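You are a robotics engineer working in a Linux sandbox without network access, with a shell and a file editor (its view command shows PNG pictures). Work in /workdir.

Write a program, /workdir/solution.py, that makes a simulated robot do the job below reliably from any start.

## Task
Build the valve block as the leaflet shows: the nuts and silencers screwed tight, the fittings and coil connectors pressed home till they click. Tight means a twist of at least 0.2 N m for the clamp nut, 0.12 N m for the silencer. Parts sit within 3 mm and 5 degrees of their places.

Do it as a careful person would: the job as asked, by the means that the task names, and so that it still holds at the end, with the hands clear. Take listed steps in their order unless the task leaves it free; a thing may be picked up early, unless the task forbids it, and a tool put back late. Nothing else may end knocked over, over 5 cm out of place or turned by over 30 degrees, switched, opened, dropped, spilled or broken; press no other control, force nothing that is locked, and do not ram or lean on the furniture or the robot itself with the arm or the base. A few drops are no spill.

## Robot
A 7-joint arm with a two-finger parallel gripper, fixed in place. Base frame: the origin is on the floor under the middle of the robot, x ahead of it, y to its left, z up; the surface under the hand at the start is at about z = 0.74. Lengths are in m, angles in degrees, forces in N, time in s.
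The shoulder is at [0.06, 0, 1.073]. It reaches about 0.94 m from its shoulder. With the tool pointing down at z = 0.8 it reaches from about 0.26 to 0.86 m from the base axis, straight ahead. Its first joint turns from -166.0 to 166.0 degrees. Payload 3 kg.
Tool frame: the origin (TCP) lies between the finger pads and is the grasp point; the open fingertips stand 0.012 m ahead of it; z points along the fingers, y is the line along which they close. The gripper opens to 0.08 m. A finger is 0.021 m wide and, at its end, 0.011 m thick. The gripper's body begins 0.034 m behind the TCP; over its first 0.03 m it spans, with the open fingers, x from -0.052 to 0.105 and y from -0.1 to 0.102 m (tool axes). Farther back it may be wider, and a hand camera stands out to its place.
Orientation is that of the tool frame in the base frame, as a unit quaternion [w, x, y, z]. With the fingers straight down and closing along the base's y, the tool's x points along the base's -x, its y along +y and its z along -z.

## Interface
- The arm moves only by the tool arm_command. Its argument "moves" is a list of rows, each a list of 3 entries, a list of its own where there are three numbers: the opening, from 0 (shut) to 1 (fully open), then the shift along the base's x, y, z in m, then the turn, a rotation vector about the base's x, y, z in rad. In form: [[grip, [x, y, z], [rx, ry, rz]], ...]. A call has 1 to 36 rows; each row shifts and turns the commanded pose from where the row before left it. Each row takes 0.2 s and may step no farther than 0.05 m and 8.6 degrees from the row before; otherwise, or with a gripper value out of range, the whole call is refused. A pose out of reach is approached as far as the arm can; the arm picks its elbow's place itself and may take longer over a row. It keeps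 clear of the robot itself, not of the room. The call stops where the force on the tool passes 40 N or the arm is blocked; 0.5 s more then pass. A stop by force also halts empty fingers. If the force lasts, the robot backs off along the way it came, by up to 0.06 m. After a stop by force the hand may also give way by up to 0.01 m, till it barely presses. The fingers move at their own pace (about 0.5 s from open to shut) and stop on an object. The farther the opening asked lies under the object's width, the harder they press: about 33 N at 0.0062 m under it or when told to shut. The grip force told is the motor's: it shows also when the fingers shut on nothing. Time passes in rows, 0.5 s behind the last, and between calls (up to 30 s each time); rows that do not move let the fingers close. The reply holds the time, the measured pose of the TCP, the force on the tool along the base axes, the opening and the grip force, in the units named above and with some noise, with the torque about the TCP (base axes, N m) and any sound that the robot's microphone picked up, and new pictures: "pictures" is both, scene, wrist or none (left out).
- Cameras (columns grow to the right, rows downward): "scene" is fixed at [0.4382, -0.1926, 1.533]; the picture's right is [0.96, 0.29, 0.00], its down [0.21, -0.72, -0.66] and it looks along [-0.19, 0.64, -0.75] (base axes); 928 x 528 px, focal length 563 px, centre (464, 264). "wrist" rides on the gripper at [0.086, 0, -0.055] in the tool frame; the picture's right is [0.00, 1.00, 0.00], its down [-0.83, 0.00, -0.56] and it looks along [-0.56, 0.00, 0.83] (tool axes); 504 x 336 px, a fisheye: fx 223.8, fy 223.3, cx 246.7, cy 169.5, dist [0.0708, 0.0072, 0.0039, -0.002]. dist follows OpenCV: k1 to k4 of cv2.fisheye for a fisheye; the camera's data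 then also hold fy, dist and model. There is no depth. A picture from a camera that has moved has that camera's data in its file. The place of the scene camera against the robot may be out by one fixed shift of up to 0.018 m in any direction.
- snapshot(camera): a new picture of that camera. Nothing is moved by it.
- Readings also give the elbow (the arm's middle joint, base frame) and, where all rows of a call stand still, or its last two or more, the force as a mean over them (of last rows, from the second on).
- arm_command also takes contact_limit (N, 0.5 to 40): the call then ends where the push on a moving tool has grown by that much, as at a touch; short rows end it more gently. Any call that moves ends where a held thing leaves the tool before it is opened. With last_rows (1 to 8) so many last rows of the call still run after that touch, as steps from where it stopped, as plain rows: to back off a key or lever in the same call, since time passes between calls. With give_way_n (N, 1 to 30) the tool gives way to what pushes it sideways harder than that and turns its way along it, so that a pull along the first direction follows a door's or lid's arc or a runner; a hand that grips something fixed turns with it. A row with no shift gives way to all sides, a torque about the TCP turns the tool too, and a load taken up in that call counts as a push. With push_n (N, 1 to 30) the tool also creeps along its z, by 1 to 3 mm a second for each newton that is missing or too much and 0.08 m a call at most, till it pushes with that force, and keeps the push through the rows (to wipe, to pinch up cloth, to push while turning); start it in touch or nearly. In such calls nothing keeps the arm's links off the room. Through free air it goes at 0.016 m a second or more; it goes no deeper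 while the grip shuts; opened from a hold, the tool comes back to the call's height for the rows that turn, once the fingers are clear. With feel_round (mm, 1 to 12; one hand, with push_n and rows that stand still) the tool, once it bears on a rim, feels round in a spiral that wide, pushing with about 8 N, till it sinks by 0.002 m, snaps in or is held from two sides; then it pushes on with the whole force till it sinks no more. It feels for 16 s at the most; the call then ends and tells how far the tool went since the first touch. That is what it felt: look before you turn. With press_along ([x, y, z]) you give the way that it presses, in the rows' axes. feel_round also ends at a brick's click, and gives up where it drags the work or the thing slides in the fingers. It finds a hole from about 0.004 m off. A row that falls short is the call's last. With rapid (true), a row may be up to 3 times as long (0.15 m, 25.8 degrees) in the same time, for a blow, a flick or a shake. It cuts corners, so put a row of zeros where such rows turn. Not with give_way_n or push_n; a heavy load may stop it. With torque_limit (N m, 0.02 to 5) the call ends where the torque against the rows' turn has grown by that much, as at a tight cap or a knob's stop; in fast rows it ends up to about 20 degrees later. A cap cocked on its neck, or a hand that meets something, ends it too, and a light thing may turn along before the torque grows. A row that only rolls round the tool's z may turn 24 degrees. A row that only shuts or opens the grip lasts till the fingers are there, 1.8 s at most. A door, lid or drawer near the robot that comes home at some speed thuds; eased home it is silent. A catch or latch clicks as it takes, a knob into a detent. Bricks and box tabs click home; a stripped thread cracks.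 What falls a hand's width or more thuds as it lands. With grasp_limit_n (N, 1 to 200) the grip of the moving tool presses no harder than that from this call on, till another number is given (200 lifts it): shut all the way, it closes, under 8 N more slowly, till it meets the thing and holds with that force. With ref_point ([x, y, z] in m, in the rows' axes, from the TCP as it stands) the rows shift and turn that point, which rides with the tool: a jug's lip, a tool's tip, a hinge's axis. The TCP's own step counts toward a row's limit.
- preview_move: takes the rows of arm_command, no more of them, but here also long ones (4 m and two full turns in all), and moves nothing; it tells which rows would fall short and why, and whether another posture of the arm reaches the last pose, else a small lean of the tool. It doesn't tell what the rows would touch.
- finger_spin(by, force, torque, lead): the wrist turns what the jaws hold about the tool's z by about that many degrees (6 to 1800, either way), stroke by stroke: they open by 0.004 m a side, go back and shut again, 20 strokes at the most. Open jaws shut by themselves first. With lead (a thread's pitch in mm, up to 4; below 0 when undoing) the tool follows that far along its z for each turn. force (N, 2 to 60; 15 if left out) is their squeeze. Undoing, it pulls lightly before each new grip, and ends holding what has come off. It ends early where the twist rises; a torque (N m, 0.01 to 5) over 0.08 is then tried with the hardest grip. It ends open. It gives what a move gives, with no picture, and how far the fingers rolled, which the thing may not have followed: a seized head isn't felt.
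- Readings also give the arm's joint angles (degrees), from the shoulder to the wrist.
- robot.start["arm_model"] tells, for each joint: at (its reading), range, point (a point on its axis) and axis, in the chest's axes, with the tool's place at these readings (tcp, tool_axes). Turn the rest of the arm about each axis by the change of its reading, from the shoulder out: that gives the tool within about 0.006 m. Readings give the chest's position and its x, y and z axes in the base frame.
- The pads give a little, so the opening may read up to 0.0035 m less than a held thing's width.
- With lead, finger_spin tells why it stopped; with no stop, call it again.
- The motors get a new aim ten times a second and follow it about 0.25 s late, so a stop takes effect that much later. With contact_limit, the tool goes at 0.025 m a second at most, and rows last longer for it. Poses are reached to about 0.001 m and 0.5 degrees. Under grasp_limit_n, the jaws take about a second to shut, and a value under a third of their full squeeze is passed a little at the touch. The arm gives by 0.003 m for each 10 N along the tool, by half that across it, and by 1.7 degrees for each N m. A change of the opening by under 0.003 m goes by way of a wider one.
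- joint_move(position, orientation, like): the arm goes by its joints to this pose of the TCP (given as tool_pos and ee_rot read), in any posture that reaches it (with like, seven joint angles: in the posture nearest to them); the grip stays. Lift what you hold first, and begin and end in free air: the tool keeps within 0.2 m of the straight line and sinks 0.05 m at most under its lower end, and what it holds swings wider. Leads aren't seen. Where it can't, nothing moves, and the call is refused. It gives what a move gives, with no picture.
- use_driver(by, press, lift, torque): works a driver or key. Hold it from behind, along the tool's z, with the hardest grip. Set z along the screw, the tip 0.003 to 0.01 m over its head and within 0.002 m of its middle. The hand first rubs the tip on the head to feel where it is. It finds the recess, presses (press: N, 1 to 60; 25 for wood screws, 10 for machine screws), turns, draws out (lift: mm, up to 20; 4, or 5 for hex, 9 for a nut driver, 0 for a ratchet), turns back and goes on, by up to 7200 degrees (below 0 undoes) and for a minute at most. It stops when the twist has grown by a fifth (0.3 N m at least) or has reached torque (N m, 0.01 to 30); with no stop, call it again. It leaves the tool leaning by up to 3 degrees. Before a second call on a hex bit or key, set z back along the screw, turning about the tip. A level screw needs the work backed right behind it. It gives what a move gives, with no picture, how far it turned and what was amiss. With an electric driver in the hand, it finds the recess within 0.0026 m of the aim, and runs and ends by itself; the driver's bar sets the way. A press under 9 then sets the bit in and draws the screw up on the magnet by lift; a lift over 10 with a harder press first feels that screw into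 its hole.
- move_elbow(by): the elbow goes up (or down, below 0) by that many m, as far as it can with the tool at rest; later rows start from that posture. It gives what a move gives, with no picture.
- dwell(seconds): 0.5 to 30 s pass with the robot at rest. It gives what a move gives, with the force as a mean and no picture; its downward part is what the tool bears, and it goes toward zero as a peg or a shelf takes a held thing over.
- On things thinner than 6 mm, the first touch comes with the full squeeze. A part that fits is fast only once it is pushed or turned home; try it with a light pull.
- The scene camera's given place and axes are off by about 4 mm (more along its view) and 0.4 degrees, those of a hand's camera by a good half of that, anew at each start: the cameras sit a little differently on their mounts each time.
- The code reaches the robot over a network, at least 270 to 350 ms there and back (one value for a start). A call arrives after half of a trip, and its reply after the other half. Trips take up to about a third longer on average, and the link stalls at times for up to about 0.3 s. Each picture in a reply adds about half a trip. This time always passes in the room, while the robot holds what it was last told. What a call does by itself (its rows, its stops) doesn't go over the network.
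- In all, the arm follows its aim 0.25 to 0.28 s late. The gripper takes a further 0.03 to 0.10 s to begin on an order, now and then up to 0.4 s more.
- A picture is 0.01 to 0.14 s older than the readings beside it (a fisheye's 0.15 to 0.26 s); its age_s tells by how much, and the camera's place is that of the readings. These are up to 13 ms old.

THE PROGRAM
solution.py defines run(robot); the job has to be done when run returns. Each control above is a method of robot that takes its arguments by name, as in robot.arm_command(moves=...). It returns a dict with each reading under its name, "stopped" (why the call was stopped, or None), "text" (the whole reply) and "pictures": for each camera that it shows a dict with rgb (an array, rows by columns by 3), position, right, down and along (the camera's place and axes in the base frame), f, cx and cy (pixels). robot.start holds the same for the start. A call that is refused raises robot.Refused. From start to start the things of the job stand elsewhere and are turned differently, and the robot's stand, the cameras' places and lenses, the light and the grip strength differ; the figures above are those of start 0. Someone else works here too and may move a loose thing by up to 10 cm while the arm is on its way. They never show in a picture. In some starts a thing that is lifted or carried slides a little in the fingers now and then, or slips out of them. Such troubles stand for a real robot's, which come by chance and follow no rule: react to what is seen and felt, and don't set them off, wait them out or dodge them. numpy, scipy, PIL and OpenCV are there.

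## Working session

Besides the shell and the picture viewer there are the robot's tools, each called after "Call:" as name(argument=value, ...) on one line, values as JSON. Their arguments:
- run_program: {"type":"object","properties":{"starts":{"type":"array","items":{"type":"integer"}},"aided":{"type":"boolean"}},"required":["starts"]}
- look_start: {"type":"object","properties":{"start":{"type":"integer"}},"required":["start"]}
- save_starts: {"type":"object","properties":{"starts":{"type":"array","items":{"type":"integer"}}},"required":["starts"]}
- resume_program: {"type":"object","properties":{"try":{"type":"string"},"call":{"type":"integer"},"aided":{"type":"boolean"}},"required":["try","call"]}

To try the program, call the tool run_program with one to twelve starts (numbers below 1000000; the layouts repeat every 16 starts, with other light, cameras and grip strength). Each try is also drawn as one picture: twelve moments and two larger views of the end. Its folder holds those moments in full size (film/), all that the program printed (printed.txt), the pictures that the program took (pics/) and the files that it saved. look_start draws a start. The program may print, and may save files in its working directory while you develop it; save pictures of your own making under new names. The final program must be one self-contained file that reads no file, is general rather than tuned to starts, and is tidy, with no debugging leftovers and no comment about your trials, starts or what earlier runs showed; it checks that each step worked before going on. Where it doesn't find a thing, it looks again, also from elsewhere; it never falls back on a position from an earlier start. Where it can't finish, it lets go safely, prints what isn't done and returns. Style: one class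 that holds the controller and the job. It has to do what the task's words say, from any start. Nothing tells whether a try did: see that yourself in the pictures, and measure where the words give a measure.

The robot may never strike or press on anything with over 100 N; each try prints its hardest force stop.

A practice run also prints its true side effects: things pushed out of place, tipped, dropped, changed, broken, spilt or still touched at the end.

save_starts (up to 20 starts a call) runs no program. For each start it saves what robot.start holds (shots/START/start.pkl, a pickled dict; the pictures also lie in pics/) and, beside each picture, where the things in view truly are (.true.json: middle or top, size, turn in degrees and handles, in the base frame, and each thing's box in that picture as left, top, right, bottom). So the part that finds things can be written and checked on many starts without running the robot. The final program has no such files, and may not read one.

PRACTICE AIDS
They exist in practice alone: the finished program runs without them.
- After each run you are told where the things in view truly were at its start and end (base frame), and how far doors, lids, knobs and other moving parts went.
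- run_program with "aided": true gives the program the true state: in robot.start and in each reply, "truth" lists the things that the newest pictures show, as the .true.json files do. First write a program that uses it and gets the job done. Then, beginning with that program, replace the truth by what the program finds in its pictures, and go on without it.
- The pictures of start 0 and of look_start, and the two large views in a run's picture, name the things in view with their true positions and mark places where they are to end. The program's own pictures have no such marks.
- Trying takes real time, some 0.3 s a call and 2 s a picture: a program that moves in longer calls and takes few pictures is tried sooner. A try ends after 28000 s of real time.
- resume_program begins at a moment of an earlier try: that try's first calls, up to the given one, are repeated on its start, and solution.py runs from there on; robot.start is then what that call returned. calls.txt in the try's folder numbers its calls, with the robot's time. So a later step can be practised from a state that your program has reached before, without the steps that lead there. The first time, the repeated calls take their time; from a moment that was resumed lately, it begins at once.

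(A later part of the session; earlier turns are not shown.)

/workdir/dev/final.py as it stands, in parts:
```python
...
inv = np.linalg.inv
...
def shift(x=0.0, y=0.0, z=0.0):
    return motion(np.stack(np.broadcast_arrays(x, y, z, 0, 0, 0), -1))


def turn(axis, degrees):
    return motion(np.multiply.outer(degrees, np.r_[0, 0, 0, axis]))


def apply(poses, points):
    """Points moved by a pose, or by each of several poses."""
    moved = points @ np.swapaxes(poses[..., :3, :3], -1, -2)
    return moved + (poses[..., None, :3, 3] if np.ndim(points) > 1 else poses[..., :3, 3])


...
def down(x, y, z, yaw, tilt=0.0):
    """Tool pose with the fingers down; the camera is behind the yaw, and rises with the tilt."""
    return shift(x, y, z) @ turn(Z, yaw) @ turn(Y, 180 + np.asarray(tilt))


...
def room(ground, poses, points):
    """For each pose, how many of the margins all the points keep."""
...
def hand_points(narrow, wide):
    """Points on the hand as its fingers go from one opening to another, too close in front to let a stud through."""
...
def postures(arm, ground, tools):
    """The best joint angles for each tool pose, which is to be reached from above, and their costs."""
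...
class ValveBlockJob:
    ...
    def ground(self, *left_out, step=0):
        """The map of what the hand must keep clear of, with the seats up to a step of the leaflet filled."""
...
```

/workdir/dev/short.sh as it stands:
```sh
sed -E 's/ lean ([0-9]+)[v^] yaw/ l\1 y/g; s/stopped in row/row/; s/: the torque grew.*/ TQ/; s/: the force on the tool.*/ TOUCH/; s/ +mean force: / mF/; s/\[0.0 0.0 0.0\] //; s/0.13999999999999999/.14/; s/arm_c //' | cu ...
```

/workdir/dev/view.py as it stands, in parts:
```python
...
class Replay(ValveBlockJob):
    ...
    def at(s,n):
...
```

View /workdir/pics/s.png

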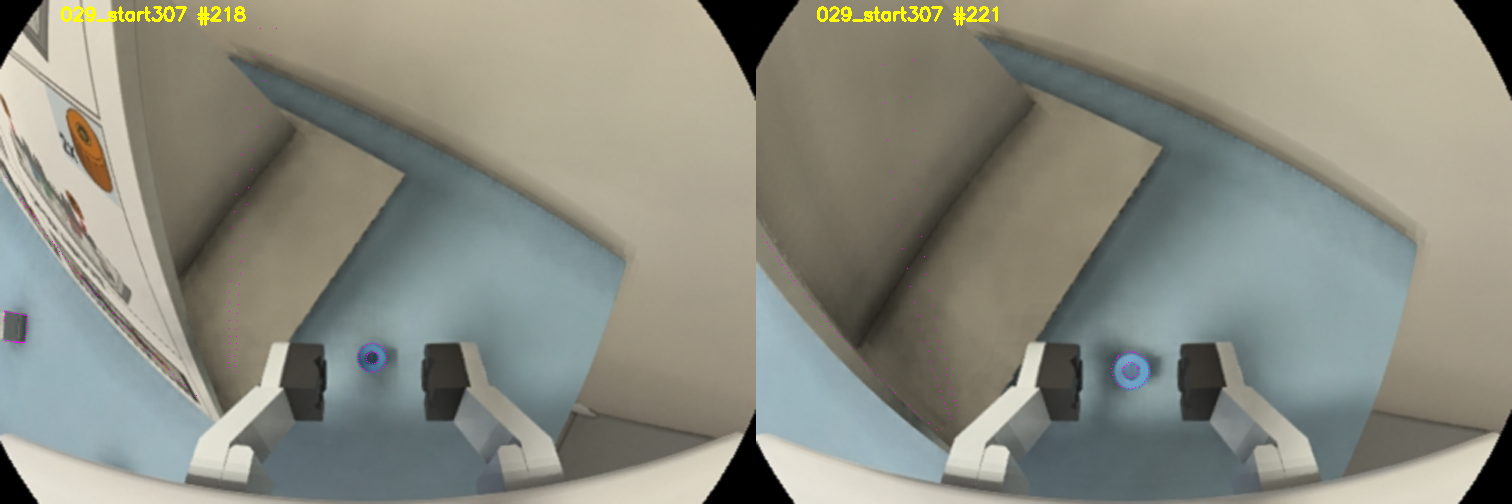

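```bash
cd /workdir/dev; export OMP_NUM_THREADS=1; cat > q6.py <<'E'
from view import *
import time
j=Replay('029_start307')
j.at(298)
part=[t for t in j.things if t.name=='fitting' and not t.seat][0]
g=j.ground(part); kind=part.kind
x,y=part.pose[:2,3]-j.arm.pivots[0,:2]; b=np.degrees(np.arctan2(y,x))
print('leaflet',j.leaflet.pose.round(2)); print('table',j.table.pose.round(2),j.table.width,j.table.depth)
print('in leaflet',apply(inv(j.leaflet.pose),part.pose[:3,3]).round(0),'in table',apply(inv(j.table.pose),part.pose[:3,3]).round(0))
ys=np.arange(-70,71,5)
print('    ',*[f'{v:5d}' for v in ys])
for yaw,sgn in ((180,1),(0,-1)):
 for tilt in (30,35,40,45,50,55):
  t=np.array([shift(*part.pose[:2,3],20)@turn(Z,b+d)@down(0,0,0,yaw,tilt*sgn)@shift(0,0,-7) for d in ys])
  q,c=postures(j.arm,g,t); r=room(g,t,hand_points(14,30))
  print(yaw,tilt,*[f'{k}/{min(v,99):3.0f}' for k,v in zip(r,c)])
E
python3 q6.py; grep -n -A22 "def make_shapes" ../src/b_models.py; grep -n -B1 -A22 "def hand_solids" ../src/b_models.py
```

```text
leaflet [[  0.68   0.73   0.   552.82]
 [ -0.73   0.68   0.   623.09]
 [ -0.    -0.     1.     1.18]
 [  0.     0.     0.     1.  ]]
table [[  0.71   0.71   0.   290.26]
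 [ -0.71   0.71   0.   310.89]
 [  0.     0.     1.     0.  ]
 [  0.     0.     0.     1.  ]] 695.3461828592665 611.1569907419635
in leaflet [256.  79.  -1.] in table [223. 478.  -0.]
       -70   -65   -60   -55   -50   -45   -40   -35   -30   -25   -20   -15   -10    -5     0     5    10    15    20    25    30    35    40    45    50    55    60    65    70
180 30 0/ 99 0/ 99 0/ 99 0/ 99 0/ 99 0/ 99 0/ 99 0/ 99 0/ 99 0/ 99 0/ 99 0/  2 0/  1 0/  1 0/  1 0/  1 0/  2 0/ 99 0/ 99 0/ 99 0/ 99 0/ 99 0/ 99 0/ 99 0/ 99 0/ 99 0/ 99 0/ 99 0/ 99
180 35 0/ 99 0/ 99 0/ 99 0/ 99 0/ 99 0/ 99 0/ 99 0/ 99 0/  4 0/  1 0/  1 0/  1 0/  1 0/  1 0/  1 0/  1 0/  3 0/  4 0/  5 0/ 99 0/ 99 0/ 99 0/ 99 0/ 99 0/ 99 1/ 99 0/ 99 0/ 99 0/ 99
180 40 0/ 99 0/ 99 0/ 99 0/ 99 0/ 99 0/ 99 0/ 99 0/  4 0/  1 0/  1 0/  1 0/  1 0/  1 0/  1 0/  1 0/  2 0/  4 0/  4 0/ 99 0/ 99 0/  7 0/ 99 0/ 99 0/ 99 0/ 99 3/ 99 4/ 99 3/ 99 3/ 99
180 45 0/ 99 0/ 99 0/ 99 0/ 99 0/ 99 0/ 99 0/  4 0/  2 0/  1 0/  1 0/  1 0/  1 0/  1 0/  1 0/  1 0/  4 0/  4 0/  4 0/  6 0/  3 0/  2 0/  2 0/  6 0/ 99 3/ 99 4/ 99 5/ 99 5/ 99 5/ 99
180 50 0/ 99 0/ 99 0/ 99 0/ 99 0/ 99 0/ 99 0/  2 0/  2 0/  2 0/  2 0/  1 0/  1 0/  4 0/  5 0/  1 0/  5 0/  4 0/  3 0/  2 0/  2 0/  2 0/  2 0/  2 2/ 99 4/ 99 4/ 99 5/ 99 5/ 99 5/ 99
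180 55 0/ 99 0/ 99 0/ 99 0/ 99 0/ 99 0/ 99 0/  2 0/  2 0/  2 0/  2 0/  2 0/  2 0/ 99 0/ 99 0/  1 0/ 99 0/  5 0/  2 0/  2 0/  2 0/  2 0/  2 1/  3 3/ 99 4/ 99 5/ 99 5/ 99 5/ 99 5/ 99
0 30 0/ 99 0/ 99 0/ 99 0/ 99 0/ 99 0/ 99 0/ 99 0/ 99 0/ 99 0/ 99 0/ 99 0/  1 0/  1 0/  1 0/  1 0/  1 0/  1 0/  1 0/ 99 0/ 99 0/ 99 0/ 99 0/ 99 0/ 99 0/ 99 0/ 99 0/ 99 3/ 99 4/ 99
0 35 0/ 99 0/ 99 0/ 99 0/ 99 0/ 99 0/ 99 0/ 99 0/ 99 0/  4 0/  1 0/  1 0/  1 0/  1 0/  0 0/  0 0/  0 0/  0 0/  1 0/  1 0/  1 0/  4 0/ 99 0/ 99 0/ 99 0/ 99 0/ 99 2/ 99 4/ 99 4/ 99
0 40 0/ 99 0/ 99 0/ 99 0/ 99 0/ 99 0/ 99 0/ 99 0/  4 0/  2 0/  1 0/  1 0/  1 0/  1 0/  0 0/  0 0/  0 0/  0 0/  0 0/  1 0/  1 0/  1 0/  4 0/ 99 0/ 99 0/ 99 0/ 99 0/ 99 0/ 99 0/ 99
0 45 0/ 99 0/ 99 0/ 99 0/ 99 0/ 99 0/ 99 0/  4 0/  2 0/  2 0/  1 0/  1 0/  1 0/  1 0/  1 0/  0 0/  0 0/  1 0/  1 0/  1 0/  1 0/  1 0/  2 0/  4 0/ 99 0/ 99 0/ 99 0/ 99 0/ 99 0/ 99
0 50 0/ 99 0/ 99 0/ 99 0/ 99 0/ 99 0/ 99 0/  2 0/  2 0/  2 0/  2 0/  2 0/  2 0/  4 0/  4 0/  0 0/  4 0/  4 0/  1 0/  1 0/  1 0/  2 0/  2 0/  2 0/ 99 0/ 99 0/ 99 0/ 99 0/ 99 0/ 99
0 55 0/ 99 0/ 99 0/ 99 0/ 99 0/ 99 0/ 99 0/  3 0/  2 0/  2 0/  2 0/  2 0/  2 0/  6 0/  5 0/  1 0/ 99 0/  5 0/  2 0/  2 0/  2 0/  2 0/  2 0/  2 0/ 99 0/ 99 0/ 99 0/ 99 0/ 99 0/ 99
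122:def make_shapes():
123-    """All things on the table, in the order in which they are looked for."""
124-    block_rests = (Y, 90), (Y, -90), (X, 90), (X, -90)
125-    round_rests = (Y, 90), (Y, 180)
126-    sheet = solid('light', list(product((-210, 210), (-2, 2), (0, 328))) @ turn(X, 36)[:3, :3])
127-    bar = [box('dark', 215.7, 15.9, 0, 9.7)] + [rod('black', 3.5, -0.1, 9.8, x) for x, _ in STUDS]
128-    rest = [box('wood', 9.5, 44, 0, 12, -70), box('wood', 9.5, 44, 0, 12, 70), box('wood', 130, 11.5, 0, 4)]
129-    holder = [box('dark', 92, 136, 0, HOLDER_TOP)]
130-    holder += [rod('black', 5.3, HOLDER_TOP, HOLDER_TOP + 0.05, *hole) for hole in HOLDER_HOLES]
131-    silencer = [rod('brass', 3.5, 0, 9), rod('black', 12.2, 9, 24.3), rod('bronze', 10.1, 24.3, 46.5, top=8.1)]
132-    nut = [rod('orange', 13.5, 0, 16, top=12.9), rod('brass', 5.2, 16, 16.1), rod('black', 3.3, -0.1, 16.2)]
133-    connector = [box('grey', 21.5, 21.5, 0, 21.4), rod('orange', 5.7, 21.4, 26), box('black', 12, 12, -0.1, 0)]
134-    fitting = [rod('mirror', 3.6, 0, 10.5), rod('mirror', 6.8, 10.5, 26.5), rod('light', 6.8, 26.5, 29.3, top=5.5),
135-               rod('cyan', 7, 29.3, 31.9), rod('blue', 2.9, 31.9, 32)]
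136-    return {
137-        'leaflet': make_shape([sheet], 'light', step=5),
138-        'manifold': make_shape(manifold_solids(), 'light', step=4, doubt=0.55),
139-        'holder': make_shape(holder, 'dark', step=4, doubt=0.6),
140-        'clamp bar': make_shape(bar, 'dark', [(X, 90)], doubt=0.6, slopes=True),
141-        'rest': make_shape(rest, 'wood', doubt=0.35),
142-        **{f'{colour} valve': make_shape(valve_solids(colour), colour, [*block_rests, (X, 157)])
143-           for colour in ('red', 'green', 'blue')},
144-        'nut': make_shape(nut, 'orange', round_rests, is_round=True),
59-@lru_cache
60:def hand_solids(opening):
61-    """In the tool's frame: the fingers, the body as it is seen and as it touches things, the camera, the wrist."""
62-    def taper(*levels):
63-        return solid('unknown', [(x * half, y, z) for half, inner, outer, z in levels
64-                                 for x in (-1, 1) for y in (inner, outer)])
65-
66-    def level(side, half, inner, outer, z):
67-        return half, side * (opening / 2 + inner), side * (opening / 2 + outer), z
68-
69-    fingers = [taper(*(level(side, *sizes) for sizes in levels)) for side in (-1, 1) for levels in (
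70-        [(10.5, 0, 11.5, 12), (10.5, 0, 12, -4)],
71-        [(12, 1, 23.5, -4), (15.5, 8, 27, -33)])]
72-    bulges = [rod('unknown', 35, -33, -53, -2, y, 12, top=51).corners for y in (-55, 58)]
73-    body = np.concatenate([*bulges, *(corners - 97 * Z for corners in bulges),
74-                           taper((32, -99, 101, -33), (32, -104, 104, -150)).corners])
75-    camera = [(x, y, z) for x, z in ((73, -61), (95, -48), (108, -64), (108, -90), (40, -110), (40, -85))
76-              for y in (-13, 13)]
77-    return fingers + [taper((21, -102, 102, -33), (31, -104, 104, -60), (31, -104, 104, -108)),
78-                      solid('unknown', body), solid('unknown', camera), rod('unknown', 48, -220, -108, sides=8)]
79-
80-
81-def sight_lines(count):
82-    """Directions spread evenly over a sphere."""
```

```bash
cd /workdir; grep -n "MISHAP" runs/029_start303/log.txt; n=$(grep -n "MISHAP" runs/029_start303/log.txt | head -1 | cut -d: -f1); sed -n "$((n-14)),$((n+1))p" runs/029_start303/log.txt | sh dev/short.sh 170;  grep -n -E "^ +blanking block \[" runs/029_start303/log.txt | head -3; for s in 306 307 308; do echo == $s;  n=$(grep -n "MISHAP.*not where" runs/029_start$s/log.txt | head -1 | cut -d: -f1); sed -n "$((n-12)),$((n))p" runs/029_start$s/log.txt | sh dev/short.sh 150; grep -n -E "^ +(blanking block|clamp bar) \[" runs/029_start$s/log.txt | cut -c1-100; done
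```

```text
653:  MISHAP the blanking block is not where it was
837:  MISHAP the green valve slipped out of the fingers
895: MISHAP no way to take hold of the green valve
951: MISHAP no way to take hold of the green valve
1007: MISHAP no way to take hold of the green valve
1063: MISHAP no way to take hold of the green valve
1119: MISHAP no way to take hold of the green valve
1298:  MISHAP the green valve slipped out of the fingers
  #305 608s joint   -> [-161.7 176.1 115.2] l0 y -230.4 F[0.1 -0.3 0.2] Tz0.01 w28.1 g0  
  #306 610s 1x [0.0 0.0 -15.0] r0 g72  -> [-161.8 176.7 100.4] l0 y -230.3 F[0.8 0.3 0.9] Tz0.00 w71.9 g0  
  #307 look
    identify q0.64 seen1.14 [-162.3 176.6 0.1] l0 y -230.5
 <inspect  blanking block [-162.3 176.6 0.1] l0 y -230.5 cpu 1.1
 >plan blanking block [-162.3 176.6 0.1] l0 y -230.5
 <plan plan blanking block cost 1.2 seats True w56/72 at [-162.3 176.6 22.1] l0 y -230.5 cpu 0.6
 >pick plan blanking block cost 1.2 seats True w56/72 at [-162.3 176.6 22.1] l0 y -230.5
  #308 613s joint   -> [-162.6 176.1 99.4] l0 y -230.3 F[-0.3 -0.2 0.4] Tz0.03 w71.9 g0  
  #309 614s 3x [0.0 0.0 -47.9] r0 g72  -> [-162.1 177.1 51.9] l0 y -230.3 F[0.3 0.4 1.0] Tz0.01 w71.9 g0  
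  #310 look
  >refit blanking block [-162.3 176.6 0.1] l0 y -50.5 
     settle q0.05 seen1.45 moved [9.4 7.3 -0.0] [-0.0 -0.0 -6.8]
  <refit False blanking block [-162.3 176.6 0.1] l0 y -50.5 cpu 0.1
  MISHAP the blanking block is not where it was
<move  plan blanking block cost 1.2 seats True w56/72 at [-161.7 176.2 22.1] l0 y -230.4 cpu 2.4
72:     blanking block [-161.1 175.9 0.1] lean 0^ yaw -230.6 [417 595 753]
703:    blanking block [-132.8 104.2 0.1] lean 0^ yaw -220.6 [387 524 753]
886:    blanking block [18.0 16.0 31.2] lean 0^ yaw 0.0 [430 355 784]
== 306
  #332 look
    identify q0.74 seen0.90 [-195.3 -3.8 0.1] l0 y 60.4
 <inspect  blanking block [-195.3 -3.8 0.1] l0 y 60.4 cpu 0.6
 >plan blanking block [-195.3 -3.8 0.1] l0 y 60.4
 <plan plan blanking block cost 18.2 seats False w22/38 at [-195.3 -3.8 23.1] l0 y -209.6 cpu 12.1
 >pick plan blanking block cost 18.2 seats False w22/38 at [-195.3 -3.8 23.1] l0 y -209.6
  #333 710s joint   -> [-195.2 -3.2 100.4] l0 y -209.3 F[-0.4 0.3 0.8] Tz-0.01 w37.8 g0  
  #334 711s 3x [0.0 0.0 -46.9] r0 g38  -> [-195.3 -4.7 53.7] l0 y -209.3 F[0.2 -0.6 0.8] Tz0.02 w37.8 g0  
  #335 look
  >refit blanking block [-195.3 -3.8 0.1] l0 y 60.4 
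     settle q0.02 seen1.09 moved [1.2 -9.8 0.0] [-0.0 -0.0 1.4]
  <refit False blanking block [-195.3 -3.8 0.1] l0 y 60.4 cpu 0.1
  MISHAP the blanking block is not where it was
56:     clamp bar [-4.0 131.3 11.6] lean 0^ yaw -169.8 [425 382 756]
71:     blanking block [-195.4 -4.7 0.1] lean 0^ yaw 60.4 [194 421 753]
745:    clamp bar [192.3 175.9 -4.1] lean 2^ yaw -150.9 [595 273 741]
760:    blanking block [-238.5 -61.6 0.1] lean 0^ yaw -132.4 [123 410 753]
== 307
  #472 look
    identify q0.87 seen3.06 [221.4 177.4 -0.2] l0 y 30.3
 <inspect  clamp bar [221.4 177.4 -0.2] l0 y 30.3 cpu 3.8
 >plan clamp bar [221.4 177.4 -0.2] l0 y 30.3
 <plan plan clamp bar cost 4.3 seats True w16/32 at [235.2 185.5 16.3] l0 y -149.7 cpu 0.8
 >pick plan clamp bar cost 4.3 seats True w16/32 at [235.2 185.5 16.3] l0 y -149.7
  #473 1099s joint   -> [235.1 186.0 104.8] l0 y -149.9 F[0.2 1.1 0.5] Tz0.01 w32.1 g0  
  #474 1101s 4x [0.0 0.0 -58.6] r0 g32  -> [234.2 184.6 47.3] l0 y -149.9 F[0.8 0.0 0.7] Tz-0.02 w32.1 g0  
  #475 look
  >refit clamp bar [221.4 177.4 -0.2] l0 y 30.3 
     settle q0.57 seen1.11 moved [2.2 7.3 0.0] [-0.0 -0.0 -0.1]
  <refit False clamp bar [221.4 177.4 -0.2] l0 y 30.3 cpu 0.2
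  MISHAP the clamp bar is not where it was
58:     clamp bar [4.9 103.6 11.7] lean 0^ yaw 1.5 [448 462 757]
73:     blanking block [-274.9 109.6 0.1] lean 0^ yaw -180.8 [254 664 753]
472:    clamp bar [4.1 105.1 11.0] lean 0^ yaw 1.6 [448 462 756]
487:    blanking block [-275.8 110.5 0.1] lean 0^ yaw -180.6 [254 664 753]
564:    clamp bar [4.1 104.4 11.9] lean 0^ yaw 1.4 [448 462 757]
579:    blanking block [-275.9 110.7 0.1] lean 0^ yaw -181.0 [254 664 753]
624:    clamp bar [4.1 104.5 11.7] lean 0^ yaw 1.6 [448 462 757]
639:    blanking block [-276.0 110.5 0.1] lean 0^ yaw -180.8 [254 664 753]
700:    clamp bar [4.3 105.2 10.8] lean 0^ yaw 1.5 [448 462 756]
715:    blanking block [-275.8 110.5 0.1] lean 0^ yaw -180.7 [254 664 753]
1174:    clamp bar [261.8 209.0 -0.7] lean 0^ yaw -149.9 [704 353 744]
1189:    blanking block [18.0 16.0 31.2] lean 0^ yaw 0.0 [395 390 784]
== 308
  #422 look
    identify q0.77 seen3.57 [-224.7 99.7 -0.5] l4 y 60.1
 <inspect  clamp bar [-224.7 99.7 -0.5] l4 y 60.1 cpu 4.3
 >plan clamp bar [-224.7 99.7 -0.5] l4 y 60.1
 <plan plan clamp bar cost 4.3 seats True w16/32 at [-215.7 113.0 15.9] l4 y -119.9 cpu 0.4
 >pick plan clamp bar cost 4.3 seats True w16/32 at [-215.7 113.0 15.9] l4 y -119.9
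  #423 883s joint   -> [-215.8 113.1 105.2] l4 y -119.7 F[0.5 0.7 0.7] Tz0.01 w32.1 g0  
  #424 885s 4x [0.0 0.0 -59.0] r0 g32  -> [-216.0 114.2 44.5] l4 y -119.7 F[0.6 0.3 0.8] Tz-0.01 w32.1 g0  
  #425 look
  >refit clamp bar [-224.7 99.7 -0.5] l4 y 60.1 
     settle q0.68 seen1.11 moved [7.2 1.7 0.0] [0.0 -0.0 -0.1]
  <refit True clamp bar [-220.8 106.0 -0.5] l4 y 60.1 cpu 0.1
  MISHAP the clamp bar is not where it was
56:     clamp bar [-34.3 124.3 9.8] lean 5^ yaw -12.2 [399 469 755]
71:     blanking block [-269.8 115.3 0.1] lean 0^ yaw -135.2 [226 629 753]
627:    clamp bar [-35.1 125.9 9.2] lean 5^ yaw -12.1 [400 469 754]
642:    blanking block [-270.6 115.0 0.1] lean 0^ yaw -134.5 [226 629 753]
975:    clamp bar [-224.7 99.9 -1.9] lean 0^ yaw 60.0 [248 586 743]
990:    blanking block [18.0 16.0 31.2] lean 0^ yaw 0.0 [359 354 784]
```

```bash
cd /workdir; sed -n 818,838p runs/029_start303/log.txt | sh dev/short.sh 150; sed -n 868,895p runs/029_start303/log.txt | sh dev/short.sh 130;  sed -n 1168,1298p runs/029_start303/log.txt | grep -v -E "^ +(#[0-9]+ look|settle|identify)" | sh dev/short.sh 150
```

```text
  #371 look
    identify q0.79 seen1.26 [-138.0 153.4 0.1] l0 y -120.1
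 <inspect  green valve [-138.0 153.4 0.1] l0 y -120.1 cpu 0.7
 >plan green valve [-138.0 153.4 0.1] l0 y -120.1
 <plan plan green valve cost 0.4 seats True w21/37 at [-123.0 144.7 40.6] l0 y 59.9 cpu 0.4
 >pick plan green valve cost 0.4 seats True w21/37 at [-123.0 144.7 40.6] l0 y 59.9
  #372 768s joint   -> [-122.8 144.4 100.6] l0 y 59.9 F[0.0 1.0 0.1] Tz0.02 w36.9 g0  
  #373 769s 2x [0.0 0.0 -30.0] r0 g37  -> [-123.2 144.6 69.7] l0 y 59.9 F[0.1 0.6 0.8] Tz-0.02 w36.9 g0  
  #374 look
  >refit green valve [-138.0 153.4 0.1] l0 y -120.1 
     settle q0.79 seen1.51 moved [-0.0 0.3 -0.0] [-0.0 -0.0 0.1]
  <refit True green valve [-138.2 153.5 0.1] l0 y -119.9 cpu 0.1
  #375 771s 2x [-0.0 0.3 -6.0] r0 g37  -> [-123.5 144.7 64.0] l0 y 59.9 F[0.3 -0.6 0.8] Tz0.00 w36.9 g0  
  #376 773s 5x [0.0 0.0 -24.0] r0 g37 conta=4.0 -> [-123.4 144.9 40.1] l0 y 59.9 F[-0.4 0.6 0.1] Tz0.00 w36.9 g0  
  #377 775s 1x r0 g0  -> [-123.3 144.8 40.1] l0 y 59.9 F[-0.2 0.0 -0.4] Tz0.00 w20.8 g24 mF[0.27, 0.16, -0.02]
  #378 776s 3x [0.0 0.0 12.0] r0 g0 conta=10 -> [-122.9 144.4 52.4] l0 y 59.9 F[0.4 -0.6 -1.4] Tz-0.01 w20.8 g24  
   grasp [-0.1 17.3 40.0] [-0.000 -0.000 -1.000]
 >insert
  #379 778s 4x [0.0 0.0 82.4] r0 g0  -> [-123.5 145.3 134.8] l0 y 59.9 F[0.0 -0.7 -0.8] Tz0.01 w0.2 g18  
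  MISHAP the green valve slipped out of the fingers
<move  plan green valve cost 0.4 seats True w21/37 at [-123.7 142.6 40.6] l0 y 59.9 cpu 1.8
    leaflet [14.9 289.2 1.2] l0 y 0.0 [690 618 874]
    manifold [-0.0 -0.0 0.0] l0 y 0.0 [406 356 780]
    holder [244.8 26.0 -0.0] l0 y 0.1 [597 201 749]
    clamp bar [250.2 226.7 -0.3] l0 y -119.8 [744 339 745]
    rest [43.3 150.8 -0.0] l0 y -11.8 [544 432 746]
    red valve [54.0 16.0 31.2] l0 y 0.0 [456 330 794]
    green valve [-20.3 111.0 11.0] l90 y 37.8 [448 452 751]
    blue valve [-54.0 16.0 31.2] l0 y 0.0 [380 406 794]
    nut [185.9 -86.1 0.1] l0 y 14.2 [476 164 748]
    nut [171.3 236.9 0.1] l0 y -4.3 [695 402 748]
    silencer [121.3 -29.4 24.0] l0 y 0.0 [471 250 787]
    silencer [-121.3 -29.4 24.0] l0 y 0.0 [300 422 787]
    connector [-230.1 -19.0 0.1] l0 y 27.4 [231 506 753]
    connector [-52.7 226.7 0.1] l0 y -24.8 [530 554 753]
    connector [-253.7 164.4 0.1] l0 y 23.2 [344 652 753]
    fitting [-18.0 -34.0 22.0] l0 y 0.0 [370 345 778]
    fitting [-54.0 -34.0 22.0] l0 y 0.0 [344 371 778]
    fitting [54.0 -34.0 22.0] l0 y 0.0 [420 294 778]
    blanking block [18.0 16.0 31.2] l0 y 0.0 [430 355 784]
<survey   cpu 10.2
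>choose
 >plan green valve [-20.3 111.0 11.0] l90 y 37.8
 <plan plan green valve cost inf seats False cpu 0.6
 >plan green valve [-20.3 111.0 11.0] l90 y 37.8
 <plan plan green valve cost inf seats False cpu 2.0
 >plan green valve [-20.3 111.0 11.0] l90 y 37.8 connector [-52.7 226.7 0.1] l0 y -24.8
 <plan plan green valve cost inf seats False cpu 1.6
 MISHAP no way to take hold of the green valve
>choose
 >plan green valve [-20.7 111.7 11.0] l90 y 39.1
 <plan plan green valve cost inf seats False cpu 0.8
 >plan green valve [-20.7 111.7 11.0] l90 y 39.1
 <plan plan green valve cost 77.6 seats False w56/80 at [-29.3 107.9 19.6] l10 y 68.7 cpu 2.6
<choose plan green valve cost 77.6 seats False w56/80 at [-29.3 107.9 19.6] l10 y 68.7 cpu 3.4
>move plan green valve cost 77.6 seats False w56/80 at [-29.3 107.9 19.6] l10 y 68.7
 >inspect green valve [-20.7 111.7 11.0] l90 y 39.1  80.000
  #464 995s joint   -> [-29.0 108.0 214.9] l10 y 68.6 F[-0.3 0.3 -0.7] Tz0.00 w6.0 g0  
  #465 998s 8x [0.0 0.0 -115.0] r0 g80  -> [-28.3 108.1 99.8] l10 y 68.6 F[-0.1 0.0 0.0] Tz0.00 w80.1 g0  
  #467 1002s 1x [0.0 0.0 11.0] r0 g80  -> [-29.5 108.7 111.4] l10 y 68.6 F[-0.5 -0.5 0.2] Tz0.01 w80.1 g0  
  #468 1005s joint   -> [-38.3 97.7 111.4] l0 y -175.0 F[-0.1 0.1 0.4] Tz-0.02 w80.1 g0  
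  #470 1010s joint   -> [-38.6 97.8 111.2] l0 y -255.0 F[-0.1 0.0 -0.3] Tz0.01 w80.1 g0  
 <inspect  green valve [-20.8 111.1 11.0] l90 y 38.0 cpu 4.6
 >plan green valve [-20.8 111.1 11.0] l90 y 38.0
 <plan plan green valve cost 66.9 seats False w26/42 at [-23.9 94.0 21.7] l30 y -232.0 cpu 2.2
 >pick plan green valve cost 66.9 seats False w26/42 at [-23.9 94.0 21.7] l30 y -232.0
  #472 1016s joint   -> [-24.2 94.1 110.8] l30 y -232.0 F[-0.2 0.5 0.2] Tz-0.03 w80.1 g0  
  #473 1018s 4x [0.0 0.0 -59.3] r0 g42  -> [-24.6 94.1 50.9] l30 y -232.0 F[0.3 -0.3 -0.6] Tz0.01 w42.0 g0  
  >refit green valve [-20.8 111.1 11.0] l90 y 38.0 
  <refit True green valve [-20.7 111.4 11.0] l90 y 37.9 cpu 0.1
  #475 1020s 2x [0.2 0.2 -6.0] r0 g42  -> [-24.4 94.0 45.0] l30 y -232.0 F[-0.3 -0.4 -0.6] Tz-0.02 w42.0 g0  
  #476 1022s 5x [0.0 0.0 -24.0] r0 g42 conta=4.0 -> [-22.9 95.0 21.6] l30 y -232.0 F[0.2 -0.3 -0.4] Tz0.01 w42.0 g0  
  #477 1023s 1x r0 g0  -> [-22.9 95.0 21.7] l30 y -232.0 F[0.3 -0.2 0.5] Tz-0.02 w25.9 g24 mF[0.14, 0.11, -0.05]
  #478 1025s 3x [0.0 0.0 12.0] r0 g0 conta=10 -> [-23.9 93.7 33.7] l30 y -232.0 F[-0.2 -0.4 -0.8] Tz0.00 w25.9 g24  
   grasp [-15.4 -13.0 3.5] [0.000 1.000 0.000]
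 >park
  >choose_place
  <choose_place release [-127.8 170.4 11.0] l90 y 60.1 spare 0 end [-127.8 170.4 11.0] l90 y 60.1 cpu 3.8
  #479 1030s 2x [0.0 0.0 26.3] r0 g0  -> [-24.7 93.8 59.5] l30 y -232.0 F[0.1 -0.1 -0.5] Tz-0.01 w25.9 g24  
  #480 1032s joint   -> [-124.5 153.7 59.6] l30 y -209.8 F[0.8 0.8 -1.6] Tz-0.03 w25.9 g24  
  #481 1033s 1x [0.0 0.0 -13.3] r0 g0  -> [-124.7 153.7 46.0] l30 y -209.8 F[-0.6 1.0 -1.5] Tz0.00 w25.9 g24  
  >refit_held 
    grasp [-15.5 -12.8 4.0] [0.000 1.000 0.000]
  #483 1035s 3x [0.1 0.2 -12.4] r0 g0 conta=3 -> [-124.2 153.4 33.4] l30 y -209.8 F[-0.3 -0.8 -1.7] Tz0.01 w25.9 g24  
  #484 1038s 11x [0.0 0.0 -17.0] r0 g0 conta=2 -> [-124.7 154.2 21.6] l30 y -209.8 F[-0.5 -0.3 0.9] Tz0.03 w25.9 g24 STOP row 11 TOUCH
  >let_go
   #485 1039s 1x r0 g33  -> [-124.2 153.3 21.8] l30 y -209.8 F[-0.6 0.8 -0.6] Tz-0.02 w32.9 g0 mF[0.15, -0.02, -0.07]
   #486 1041s 5x [0.0 0.0 25.0] r0 g33  -> [-123.8 153.7 46.6] l30 y -209.8 F[-1.0 -0.7 0.3] Tz0.01 w32.9 g0  
<move  plan green valve cost 77.6 seats False w56/80 at [-29.3 107.9 19.6] l10 y 68.7 cpu 11.8
>choose
 >plan green valve [-127.8 170.4 11.0] l90 y 60.1
 <plan plan green valve cost inf seats False cpu 0.9
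 >plan green valve [-127.8 170.4 11.0] l90 y 60.1
 <plan plan green valve cost 33.0 seats False w56/72 at [-136.5 155.3 17.6] l20 y 60.1 cpu 1.2
<choose plan green valve cost 33.0 seats False w56/72 at [-136.5 155.3 17.6] l20 y 60.1 cpu 2.1
>move plan green valve cost 33.0 seats False w56/72 at [-136.5 155.3 17.6] l20 y 60.1
 >inspect green valve [-127.8 170.4 11.0] l90 y 60.1  72.000
  #487 1045s 3x [0.0 0.0 53.4] r0 g33  -> [-123.7 154.2 100.9] l30 y -209.8 F[0.3 -0.8 0.3] Tz0.03 w32.9 g0  
  #488 1049s joint   -> [-136.8 155.7 100.0] l20 y 60.2 F[-0.9 -0.1 -0.1] Tz0.03 w32.9 g0  
  #489 1050s 1x r0 g72  -> [-136.6 155.7 99.9] l20 y 60.2 F[0.3 -0.5 0.4] Tz-0.01 w71.9 g0 mF[0.03, -0.03, 0.01]
  #491 1053s 1x [0.0 0.0 11.0] r0 g72  -> [-136.6 155.7 110.4] l20 y 60.2 F[0.7 -0.5 0.0] Tz-0.02 w71.9 g0  
  #492 1057s joint   -> [-139.2 150.5 110.6] l0 y -214.9 F[-0.2 -0.8 1.3] Tz-0.02 w71.9 g0  
  #494 1061s joint   -> [-138.9 150.7 111.1] l0 y -134.7 F[-0.7 -0.1 -0.4] Tz0.03 w71.9 g0  
 <inspect  green valve [-128.4 170.9 11.0] l90 y 60.5 cpu 4.0
 >plan green valve [-128.4 170.9 11.0] l90 y 60.5
 <plan plan green valve cost 33.0 seats False w56/72 at [-136.9 155.8 17.6] l20 y 60.5 cpu 0.9
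 >pick plan green valve cost 33.0 seats False w56/72 at [-136.9 155.8 17.6] l20 y 60.5
  #496 1070s joint   -> [-137.3 155.5 110.9] l20 y 60.6 F[0.3 0.2 0.2] Tz0.00 w71.9 g0  
  #497 1072s 4x [0.0 0.0 -63.4] r0 g72  -> [-136.9 155.7 47.5] l20 y 60.6 F[0.5 0.4 1.4] Tz-0.01 w71.9 g0  
  >refit green valve [-128.4 170.9 11.0] l90 y 60.5 
  <refit True green valve [-127.8 171.9 11.0] l90 y 60.0 cpu 0.1
  #499 1074s 2x [1.1 0.5 -6.0] r0 g72  -> [-136.5 156.6 42.2] l20 y 60.2 F[0.9 0.2 -0.3] Tz-0.03 w71.9 g0  
  #500 1076s 5x [0.0 0.0 -24.0] r0 g72 conta=4.0 -> [-136.5 156.9 17.7] l20 y 60.2 F[-0.5 0.7 -0.3] Tz-0.02 w71.9 g0  
  #501 1078s 1x r0 g0  -> [-136.5 156.8 17.6] l20 y 60.2 F[-0.3 -0.6 0.3] Tz0.02 w56.1 g25 mF[0.03, 0.04, 0.22]
  #502 1079s 3x [0.0 0.0 12.0] r0 g0 conta=10 -> [-136.9 157.0 29.8] l20 y 60.2 F[-0.2 -0.1 -0.7] Tz-0.03 w56.1 g24  
   grasp [-14.1 0.0 12.2] [0.940 0.000 -0.342]
 >park
  >choose_place
  <choose_place release [-139.3 150.5 3.8] l20 y 30.1 spare 0 end [-139.2 150.6 0.1] l0 y 30.1 cpu 1.9
  #503 1082s 3x [0.0 0.0 50.4] r0 g0  -> [-137.3 156.8 79.7] l20 y 60.2 F[0.6 0.1 -1.4] Tz0.00 w56.1 g24  
  #504 1086s joint   -> [-139.6 151.1 79.8] l50 y 29.9 F[0.0 0.0 -0.9] Tz0.01 w56.1 g24  
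  #505 1087s 3x [0.0 0.0 -32.6] r0 g0  -> [-139.6 150.9 46.9] l50 y 30.0 F[0.2 -0.6 -1.3] Tz0.00 w56.1 g24  
  >refit_held 
    grasp [-13.4 0.5 11.9] [0.939 -0.002 -0.343]
  #507 1090s 3x [0.1 -0.5 -13.7] r0 g0 conta=3 -> [-138.4 150.3 32.4] l50 y 30.0 F[-0.2 -0.5 -1.0] Tz0.00 w56.1 g24  
  #508 1092s 11x [0.0 0.0 -17.0] r0 g0 conta=2 -> [-139.2 150.3 21.6] l50 y 30.0 F[0.0 -0.5 0.4] Tz0.01 w56.1 g24 STOP row 10 TOUCH
  >let_go
   #509 1094s 1x r0 g63  -> [-139.2 150.3 21.6] l50 y 30.0 F[-0.3 -0.5 0.0] Tz-0.02 w63.2 g0 mF[-0.05, -0.04, -0.17]
   #510 1096s 5x [0.0 0.0 25.0] r0 g63  -> [-138.2 150.4 46.7] l50 y 30.0 F[-0.1 0.2 -0.4] Tz-0.05 w63.2 g0  
<move  plan green valve cost 33.0 seats False w56/72 at [-136.5 155.3 17.6] l20 y 60.1 cpu 8.1
>choose
 >plan green valve [-139.2 150.6 0.1] l0 y 30.1
 <plan plan green valve cost 0.3 seats True w21/37 at [-147.9 165.5 40.6] l0 y -149.9 cpu 0.4
<choose plan green valve cost 0.3 seats True w21/37 at [-147.9 165.5 40.6] l0 y -149.9 cpu 0.4
>move plan green valve cost 0.3 seats True w21/37 at [-147.9 165.5 40.6] l0 y -149.9
 >inspect green valve [-139.2 150.6 0.1] l0 y 30.1  36.900
  #511 1098s 3x [0.0 0.0 54.0] r0 g63  -> [-138.2 149.8 100.1] l50 y 30.0 F[-0.6 -0.4 0.4] Tz0.01 w63.2 g0  
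  #512 1102s joint   -> [-148.1 165.5 100.7] l0 y -150.0 F[0.1 0.4 0.3] Tz-0.01 w63.2 g0  
  #513 1104s 1x r0 g37  -> [-148.1 165.5 100.8] l0 y -150.1 F[0.1 0.2 0.9] Tz-0.03 w36.8 g0 mF[0.07, -0.03, 0.11]
 <inspect  green valve [-137.5 151.7 0.1] l0 y 29.6 cpu 0.9
 >plan green valve [-137.5 151.7 0.1] l0 y 29.6
 <plan plan green valve cost 0.3 seats True w21/37 at [-146.0 166.7 40.6] l0 y -150.4 cpu 0.5
 >pick plan green valve cost 0.3 seats True w21/37 at [-146.0 166.7 40.6] l0 y -150.4
  #515 1107s joint   -> [-146.5 166.9 100.8] l0 y -150.1 F[0.1 -0.1 0.4] Tz0.00 w36.8 g0  
  #516 1108s 2x [0.0 0.0 -30.0] r0 g37  -> [-145.3 167.2 70.5] l0 y -150.1 F[-0.3 0.0 0.8] Tz0.00 w36.8 g0  
  >refit green valve [-137.5 151.7 0.1] l0 y 29.6 
  <refit True green valve [-138.0 151.4 0.1] l0 y 29.9 cpu 0.1
  #518 1110s 2x [-0.7 0.2 -6.0] r0 g37  -> [-147.0 166.1 63.9] l0 y -150.1 F[-0.1 -0.6 0.1] Tz-0.01 w36.8 g0  
  #519 1112s 5x [0.0 0.0 -24.0] r0 g37 conta=4.0 -> [-146.6 166.2 40.1] l0 y -150.1 F[-0.3 0.3 1.0] Tz0.02 w36.8 g0  
  #520 1113s 1x r0 g0  -> [-146.5 166.2 40.2] l0 y -150.1 F[-0.7 0.3 0.6] Tz-0.02 w20.9 g24 mF[-0.25, -0.37, -0.11]
  #521 1115s 3x [0.0 0.0 12.0] r0 g0 conta=10 -> [-146.1 166.9 52.4] l0 y -150.1 F[-1.4 0.0 -1.9] Tz0.01 w20.9 g24  
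   grasp [0.0 17.3 40.1] [-0.000 -0.000 -1.000]
 >insert
  #522 1117s 4x [0.0 0.0 82.5] r0 g0  -> [-146.7 166.5 134.5] l0 y -150.1 F[-0.6 0.9 -2.0] Tz0.00 w20.9 g24  
  #523 1119s joint   -> [-22.8 40.3 135.2] l0 y -178.9 F[-0.3 0.1 0.0] Tz-0.01 w0.0 g19 STOP the held thing left the tool; the commanded p heard: thud
  MISHAP the green valve slipped out of the fingers
```

```bash
cd /workdir; for r in runs/02[0-9]_*; do n=$(grep -c "slipped out" $r/log.txt 2>/dev/null); m=$(grep -c "slid down" $r/log.txt); k=$(grep -c "MISHAP.*not where" $r/log.txt); if [ "$n$m$k" != 000 ]; then echo "$(basename $r) slips $n slid $m moved $k: $(grep -h -E "built|Not done" $r/printed.txt | cut -c1-60) $(grep -h "slipped out" $r/log.txt | sed 's/.*the \(.*\) slipped.*/\1/' | tr '\n' ',')"; fi; done; ls runs | grep -c "^02"; cat src/e_vision2.py
```

```text
020_start160 slips 0 slid 0 moved 1: Not done: silencer, fitting, fitting, fitting, blue valve, g 
020_start170 slips 1 slid 0 moved 0:  blue valve,
020_start172 slips 0 slid 0 moved 1: Not done: silencer, fitting, fitting, fitting, blue valve, g 
023_start160 slips 0 slid 0 moved 1: The valve block is built. 
023_start172 slips 1 slid 0 moved 0: The valve block is built. fitting,
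023_start174 slips 0 slid 0 moved 1: The valve block is built. 
023_start182 slips 1 slid 0 moved 0: The valve block is built. connector,
023_start184 slips 0 slid 0 moved 1: The valve block is built. 
023_start187 slips 0 slid 0 moved 1: The valve block is built. 
024_start194 slips 1 slid 0 moved 0: The valve block is built. connector,
024_start196 slips 1 slid 0 moved 0: Not done: blue valve not fitted, clamp bar not fitted, nut n blue valve,
024_start197 slips 0 slid 0 moved 1: The valve block is built. 
024_start200 slips 0 slid 0 moved 1: The valve block is built. 
025_start185 slips 2 slid 0 moved 0: The valve block is built. blue valve,connector,
025_start196 slips 1 slid 1 moved 0: The valve block is built. silencer,
026_start27 slips 2 slid 0 moved 0:  clamp bar,clamp bar,
027_start11 slips 1 slid 0 moved 0:  clamp bar,
029_start303 slips 2 slid 0 moved 1: The valve block is built. green valve,green valve,
029_start305 slips 1 slid 1 moved 0: The valve block is built. connector,
029_start306 slips 0 slid 0 moved 1: The valve block is built. 
029_start307 slips 0 slid 0 moved 1: The valve block is built. 
029_start308 slips 0 slid 1 moved 1: The valve block is built. 
66


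def tones(image):
    logs = np.log(image)
    return np.stack([logs[..., 0] - logs[..., 1], logs[..., 2] - logs[..., 1], logs.mean(-1)], -1)


def pale_blue(view):
    """Pixels that are pale blue beside the greys of the room."""
    red, blue, bright = np.moveaxis(tones(cv2.GaussianBlur(view.image, (0, 0), 1.5) + 10), -1, 0)
    pale = (blue - red < 0.7) & (bright > np.percentile(bright, 90) - 1.1)
    return (pale & (abs(red - np.percentile(red[pale], 75) + 0.17) < 0.08)
            & (abs(blue - np.percentile(blue[pale], 25) - 0.2) < 0.13))


def table_plane(view):
    """Where each pixel's ray meets the height of the table top; far away for rays that do not."""
    rays, eye = view.rays @ view.pose[:3, :3].T, view.pose[:3, 3]
    return (eye - rays * (eye[2] / np.minimum(rays[..., 2:], -0.01)))[..., :2]


def find_table(views, masks, shoulder):
    """The table top and the walls at it, given its pixels. Its frame stands on the edge nearest the robot."""
    flats, points = [table_plane(view) for view in views], []
    for flat, mask in zip(flats, masks):
        mask = cv2.morphologyEx(np.uint8(mask & (length(flat) < 1500)), cv2.MORPH_OPEN, np.ones((5, 5)))
        count, labels, patches, _ = cv2.connectedComponentsWithStats(cv2.dilate(mask, np.ones((15, 15))))
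        if count > 1:
            points.append(flat[(labels == 1 + patches[1:, cv2.CC_STAT_AREA].argmax()) & (mask > 0)])
    if not points:
        raise RuntimeError('the table is not in sight')
    points = np.concatenate(points)
    middle, _, angle = cv2.minAreaRect(np.float32(points))
    frame = max(turn(Z, angle + np.arange(0, 360, 90)), key=lambda axes: axes[:2, 1] @ (middle - shoulder[:2]))
    low, high = np.percentile(points @ frame[:2, :2], (0.02, 99.98), axis=0)
    pose, (width, depth) = frame @ shift((low[0] + high[0]) / 2, low[1]), high - low

    red, blue, _ = np.concatenate([tones(view.image + 10).reshape(-1, 3) for view in views]).T
    across, along = ((np.concatenate(flats).reshape(-1, 2) - pose[:2, 3]) @ pose[:2, :2]).T
    walls = [box('unknown', width + 400, 200, 0, 900, y=depth + OVERHANG + 100)]
    for side in -1, 1:
        strip = (abs(side * across - width / 2 - 100) < 70) & (abs(along - depth / 2) < depth / 2)
        if (blue - red > 0.8)[strip].sum() > 0.15 * strip.sum():
            walls.append(box('unknown', 200, 3 * depth, 0, 900, side * (width / 2 + OVERHANG + 100)))
    return Record(pose=pose, width=width, depth=depth, walls=walls,
                  solids=[box('table', width, depth, -20, -3, y=depth / 2)])


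def read_colours(view, table):
    """Rates each pixel for each colour, given pixels most of which show the table."""
    pixels = view.image[table if table.sum() > 500 else ~view.rim]
    redness = tones(pixels + 10)[:, 0]
    reference = np.median(pixels[abs(redness - np.percentile(redness, 30)) < 0.04], 0)
    relative = view.image / reference + 0.08
    seen = tones(relative).reshape(-1, 3).T.copy()
    view.fit = np.zeros((len(COLOURS), seen.shape[1]), np.float16)
    for index, clusters in enumerate(COLOURS.values()):
        for middle, spread in np.float32(clusters):
            distance = (((seen - middle[:, None]) / spread[:, None]) ** 2).sum(0)
            view.fit[index] = np.maximum(view.fit[index], 1 / (1 + (distance / 5) ** 2))
    surroundings = tones(cv2.medianBlur(np.uint8(view.image), 45) / reference + 0.08).reshape(-1, 3).T
    distance = (((seen - surroundings) / [[0.08], [0.1], [0.4]]) ** 2).sum(0)
    view.fit[SHADE['unknown']] = 0.7 / (1 + (distance / 5) ** 2)
    across, along = (cv2.Sobel(np.log(relative), -1, *order, scale=1 / 8) for order in ((1, 0), (0, 1)))
    xx, yy, xy = (cv2.GaussianBlur((one * other).sum(-1), (0, 0), 0.7).ravel()
                  for one, other in ((across, across), (along, along), (across, along)))
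    view.grain = ((yy - xx - 2j * xy) / (xx + yy + 0.03 ** 2)).astype(np.complex64)


def score(shape, poses, views, fine=True):
    """Rates poses by colours and edges: how much they explain, what share of the most, and that most."""
    total, possible = np.zeros((2, len(poses)))
    for view in views:
        local = (inv(view.pose) @ poses).astype(np.float32)
        middle = apply(local, shape.middle)
        rows = np.flatnonzero(middle[:, 2] + shape.radius > 0.4 * length(middle))
        if not len(rows):
            continue
        local, middle = local[rows, :3], middle[rows]
        towards = -(middle[:, None] @ local[..., :3])[:, 0]
        sight = (towards @ SIGHTS.T).argmax(1)
        points, colours, worth = (probe(shape, shape.middle + towards, 300) if fine
                                  else (column[sight] for column in shape.probes))
        points, count = local[..., :3] @ points + local[..., 3:], colours.shape[1]
        pixels = project(view, points.swapaxes(1, 2)).reshape(-1, 3, count)
        index = pixel_index(view, pixels[:, :2])
        distance = np.sqrt((points[..., :2 * count] ** 2).sum(1)).reshape(-1, 2, count)
        weights = (distance < view.depth.take(index) - 0.5) / count
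        weights *= (worth * (200 / length(middle)).clip(max=1.5)[:, None])[..., None]
        spots, ways = index[:, 0], pixels[:, 2] - pixels[:, 1]
        gains = view.fit[colours, spots] - view.fit[view.expected.take(spots), spots]
        agreement = (view.grain.take(index[:, 1]) * ways.conj() / (ways + 1e-6)).real
        total[rows] += (weights[:, 0] * gains + weights[:, 1] * agreement).sum(1)
        possible[rows] += weights.sum((1, 2))
    quality = total / (possible + 100)
    return Record(merit=total * abs(quality), quality=quality, seen=possible / shape.probes[2].sum(1).mean())


def guesses(shape, views, table, count, chance):
    """Resting poses that put the shape's key colour on pixels which show it and are not yet explained."""
    keyed = shape.faces.points[shape.faces.colour == shape.key]
    air = box('unknown', table.width, table.depth, 0, 45, y=table.depth / 2)
    found = [np.zeros((0, 4, 4))]
    for view in views:
        gain = view.fit[shape.key] - np.take_along_axis(view.fit, view.expected.reshape(1, -1), 0)[0]
        pixels, eye = np.flatnonzero(gain > 0.4), view.pose[:3, 3]
        rays = view.rays.reshape(-1, 3)[pixels] @ view.pose[:3, :3].T
        floors = (eye[2] + rays[:, 2] * view.depth.ravel()[pixels]).clip(0)
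        over_table = entry(air, apply(inv(table.pose), eye), rays @ table.pose[:3, :3]) < np.inf
        usable = np.flatnonzero(over_table & (rays[:, 2] < -0.3) & (floors < BLOCK_TOP + 1))
        if len(usable):
            number = count // len(views)
            picked = chance.choice(usable, number)
            poses = turn(Z, chance.uniform(0, 360, number)) @ chance.choice(shape.rests, number)
            poses[:, 2, 3] += floors[picked] * (chance.random(number) < 0.5)
            points = (poses @ shift(*chance.choice(keyed, number).T))[:, :3, 3]
            poses[:, :3, 3] += eye + rays[picked] * ((points[:, 2] - eye[2]) / rays[picked, 2])[:, None] - points
            found.append(poses)
    return np.concatenate(found)


def level_axes(poses):
    """Level frames headed along the first axis of each pose that lies flat."""
    flat = np.where(abs(poses[..., 2:3, 0]) < 0.7, poses[..., :2, 0], poses[..., :2, 2])
    return turn(Z, np.degrees(np.arctan2(flat[..., 1], flat[..., 0])))


def evolve(shape, poses, views, spread, chance, axes=None, rounds=5, keep=3, brood=30):
    """Improves poses by random steps that shrink; returns the best distinct ones, best first."""
    merits = score(shape, poses, views, fine=False).merit
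    for age in range(rounds + 1):
        order = np.argsort(-merits)
        marks = apply(poses[order], shape.marks)
        alive, free = [], np.ones(len(order), bool)
        while free.any() and len(alive) < max(keep * 0.75 ** age, min(keep, 5)):
            alive.append(free.argmax())
            free &= length(marks - marks[alive[-1]]).max(1) > min(0.6 * shape.radius, 15) * 0.85 ** age
        poses, merits = poses[order[alive]], merits[order[alive]]
        if age < rounds:
            parents = np.repeat(poses, brood, 0)
            pivots = level_axes(parents) if axes is None else np.tile(axes, (len(parents), 1, 1))
            pivots[:, :3, 3] = apply(parents, shape.middle)
            steps = chance.laplace(size=(len(parents), 6)) * (chance.random((len(parents), 6)) < 0.65)
            young = pivots @ motion(steps * spread * 0.72 ** age) @ inv(pivots) @ parents
            poses = np.concatenate([poses, young])
            merits = np.concatenate([merits, score(shape, young, views, fine=False).merit])
    return poses


def slides(shape, reach):
    """Spread for a thing that lies flat; the clamp bar may also slope along its length."""
    swing = np.degrees(reach / shape.radius)
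    return np.array([2 * reach, reach, reach, 0, swing, swing] if shape.slopes else [reach, reach, 0, 0, 0, swing])


def settle(shape, poses, views, spread, chance, axes=None, **effort):
    """The best pose near the given ones, fitted to the edges, with its rating."""
    poses = evolve(shape, poses, views, spread, chance, axes, **effort)[:2]
    spans = (2, 1.5) if shape.radius < 60 else (6, 3, 2, 1.5)
    poses = np.array([align(shape, pose, views, spread, level_axes(pose) if axes is None else axes, spans)[0]
                      for pose in poses])
    rating = score(shape, poses, views)
    best = rating.merit.argmax()
    return Record(pose=poses[best], **{name: values[best] for name, values in vars(rating).items()})


def untwisted(shape, pose, like):
    """A round thing's pose, turned about its own axis to agree with another."""
    change = inv(like) @ pose
    twist = np.degrees(np.arctan2(change[1, 0] - change[0, 1], change[0, 0] + change[1, 1]))
    return pose @ turn(Z, -twist) if shape.is_round else pose


def stands(pose):
    """Whether a part is upright on the table."""
    return pose[2, 2] > 0.9999 and abs(pose[2, 3]) < 0.5


def identify(shape, near, views, chance):
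    """Decides how a thing lies at a place: in one of its resting poses, or else propped up on something."""
    middle, floor = apply(near, shape.middle), max(apply(near, shape.corners)[:, 2].min(), 0)
    headings = shift(middle[0], middle[1]) @ level_axes(near) @ turn(Z, np.arange(0, 360, 180 if shape.slopes else 30))
    spread = slides(shape, 3 + shape.radius / 50)
    found = [settle(shape, shift(z=height) @ headings @ rest, views, spread, chance, keep=5)
             for rest in shape.rests for height in ({0, floor} if floor > 3 else {0})]
    found[0].merit *= 1.04
    best = max(found, key=lambda match: match.merit)
    if len(shape.rests) > 1:
        spread = np.r_[2, 2, 3, np.degrees([3 / shape.radius] * 3)]
        propped = settle(shape, np.array([match.pose for match in found]), views, spread, chance, brood=60)
        if propped.merit > 1.12 * best.merit and apply(propped.pose, shape.corners)[:, 2].min() > -2.5:
            return propped
    return best


def clear_of(scenery, shape, poses):
    """Those of the poses that do not put the shape's middle in or against a known thing."""
    for solids, pose in scenery:
        middles = apply(inv(pose), apply(poses, shape.middle))
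        gaps = [(middles @ body.planes[:, :3].T + body.planes[:, 3]).max(1) for body in solids]
        poses = poses[np.min(gaps, 0) > 3.5]
    return poses


def search(shape, views, table, scenery, chance):
    """The likeliest places of a thing among what the views show and the scenery does not explain."""
    poses, matches = clear_of(scenery, shape, guesses(shape, views, table, 2500, chance)), []
    if len(poses):
        poses = evolve(shape, poses, views, slides(shape, 1.5 + shape.radius / 12), chance, None, 7, 50, 10)
    while len(poses := clear_of(scenery, shape, poses)) and len(matches) < 3:
        best = poses[score(shape, poses, views).merit.argmax()]
        matches.append(identify(shape, best, views, chance))
        if matches[-1].quality > shape.doubt + 0.1:
            break
        scenery = scenery + [(shape.solids, best)]
    return matches
```

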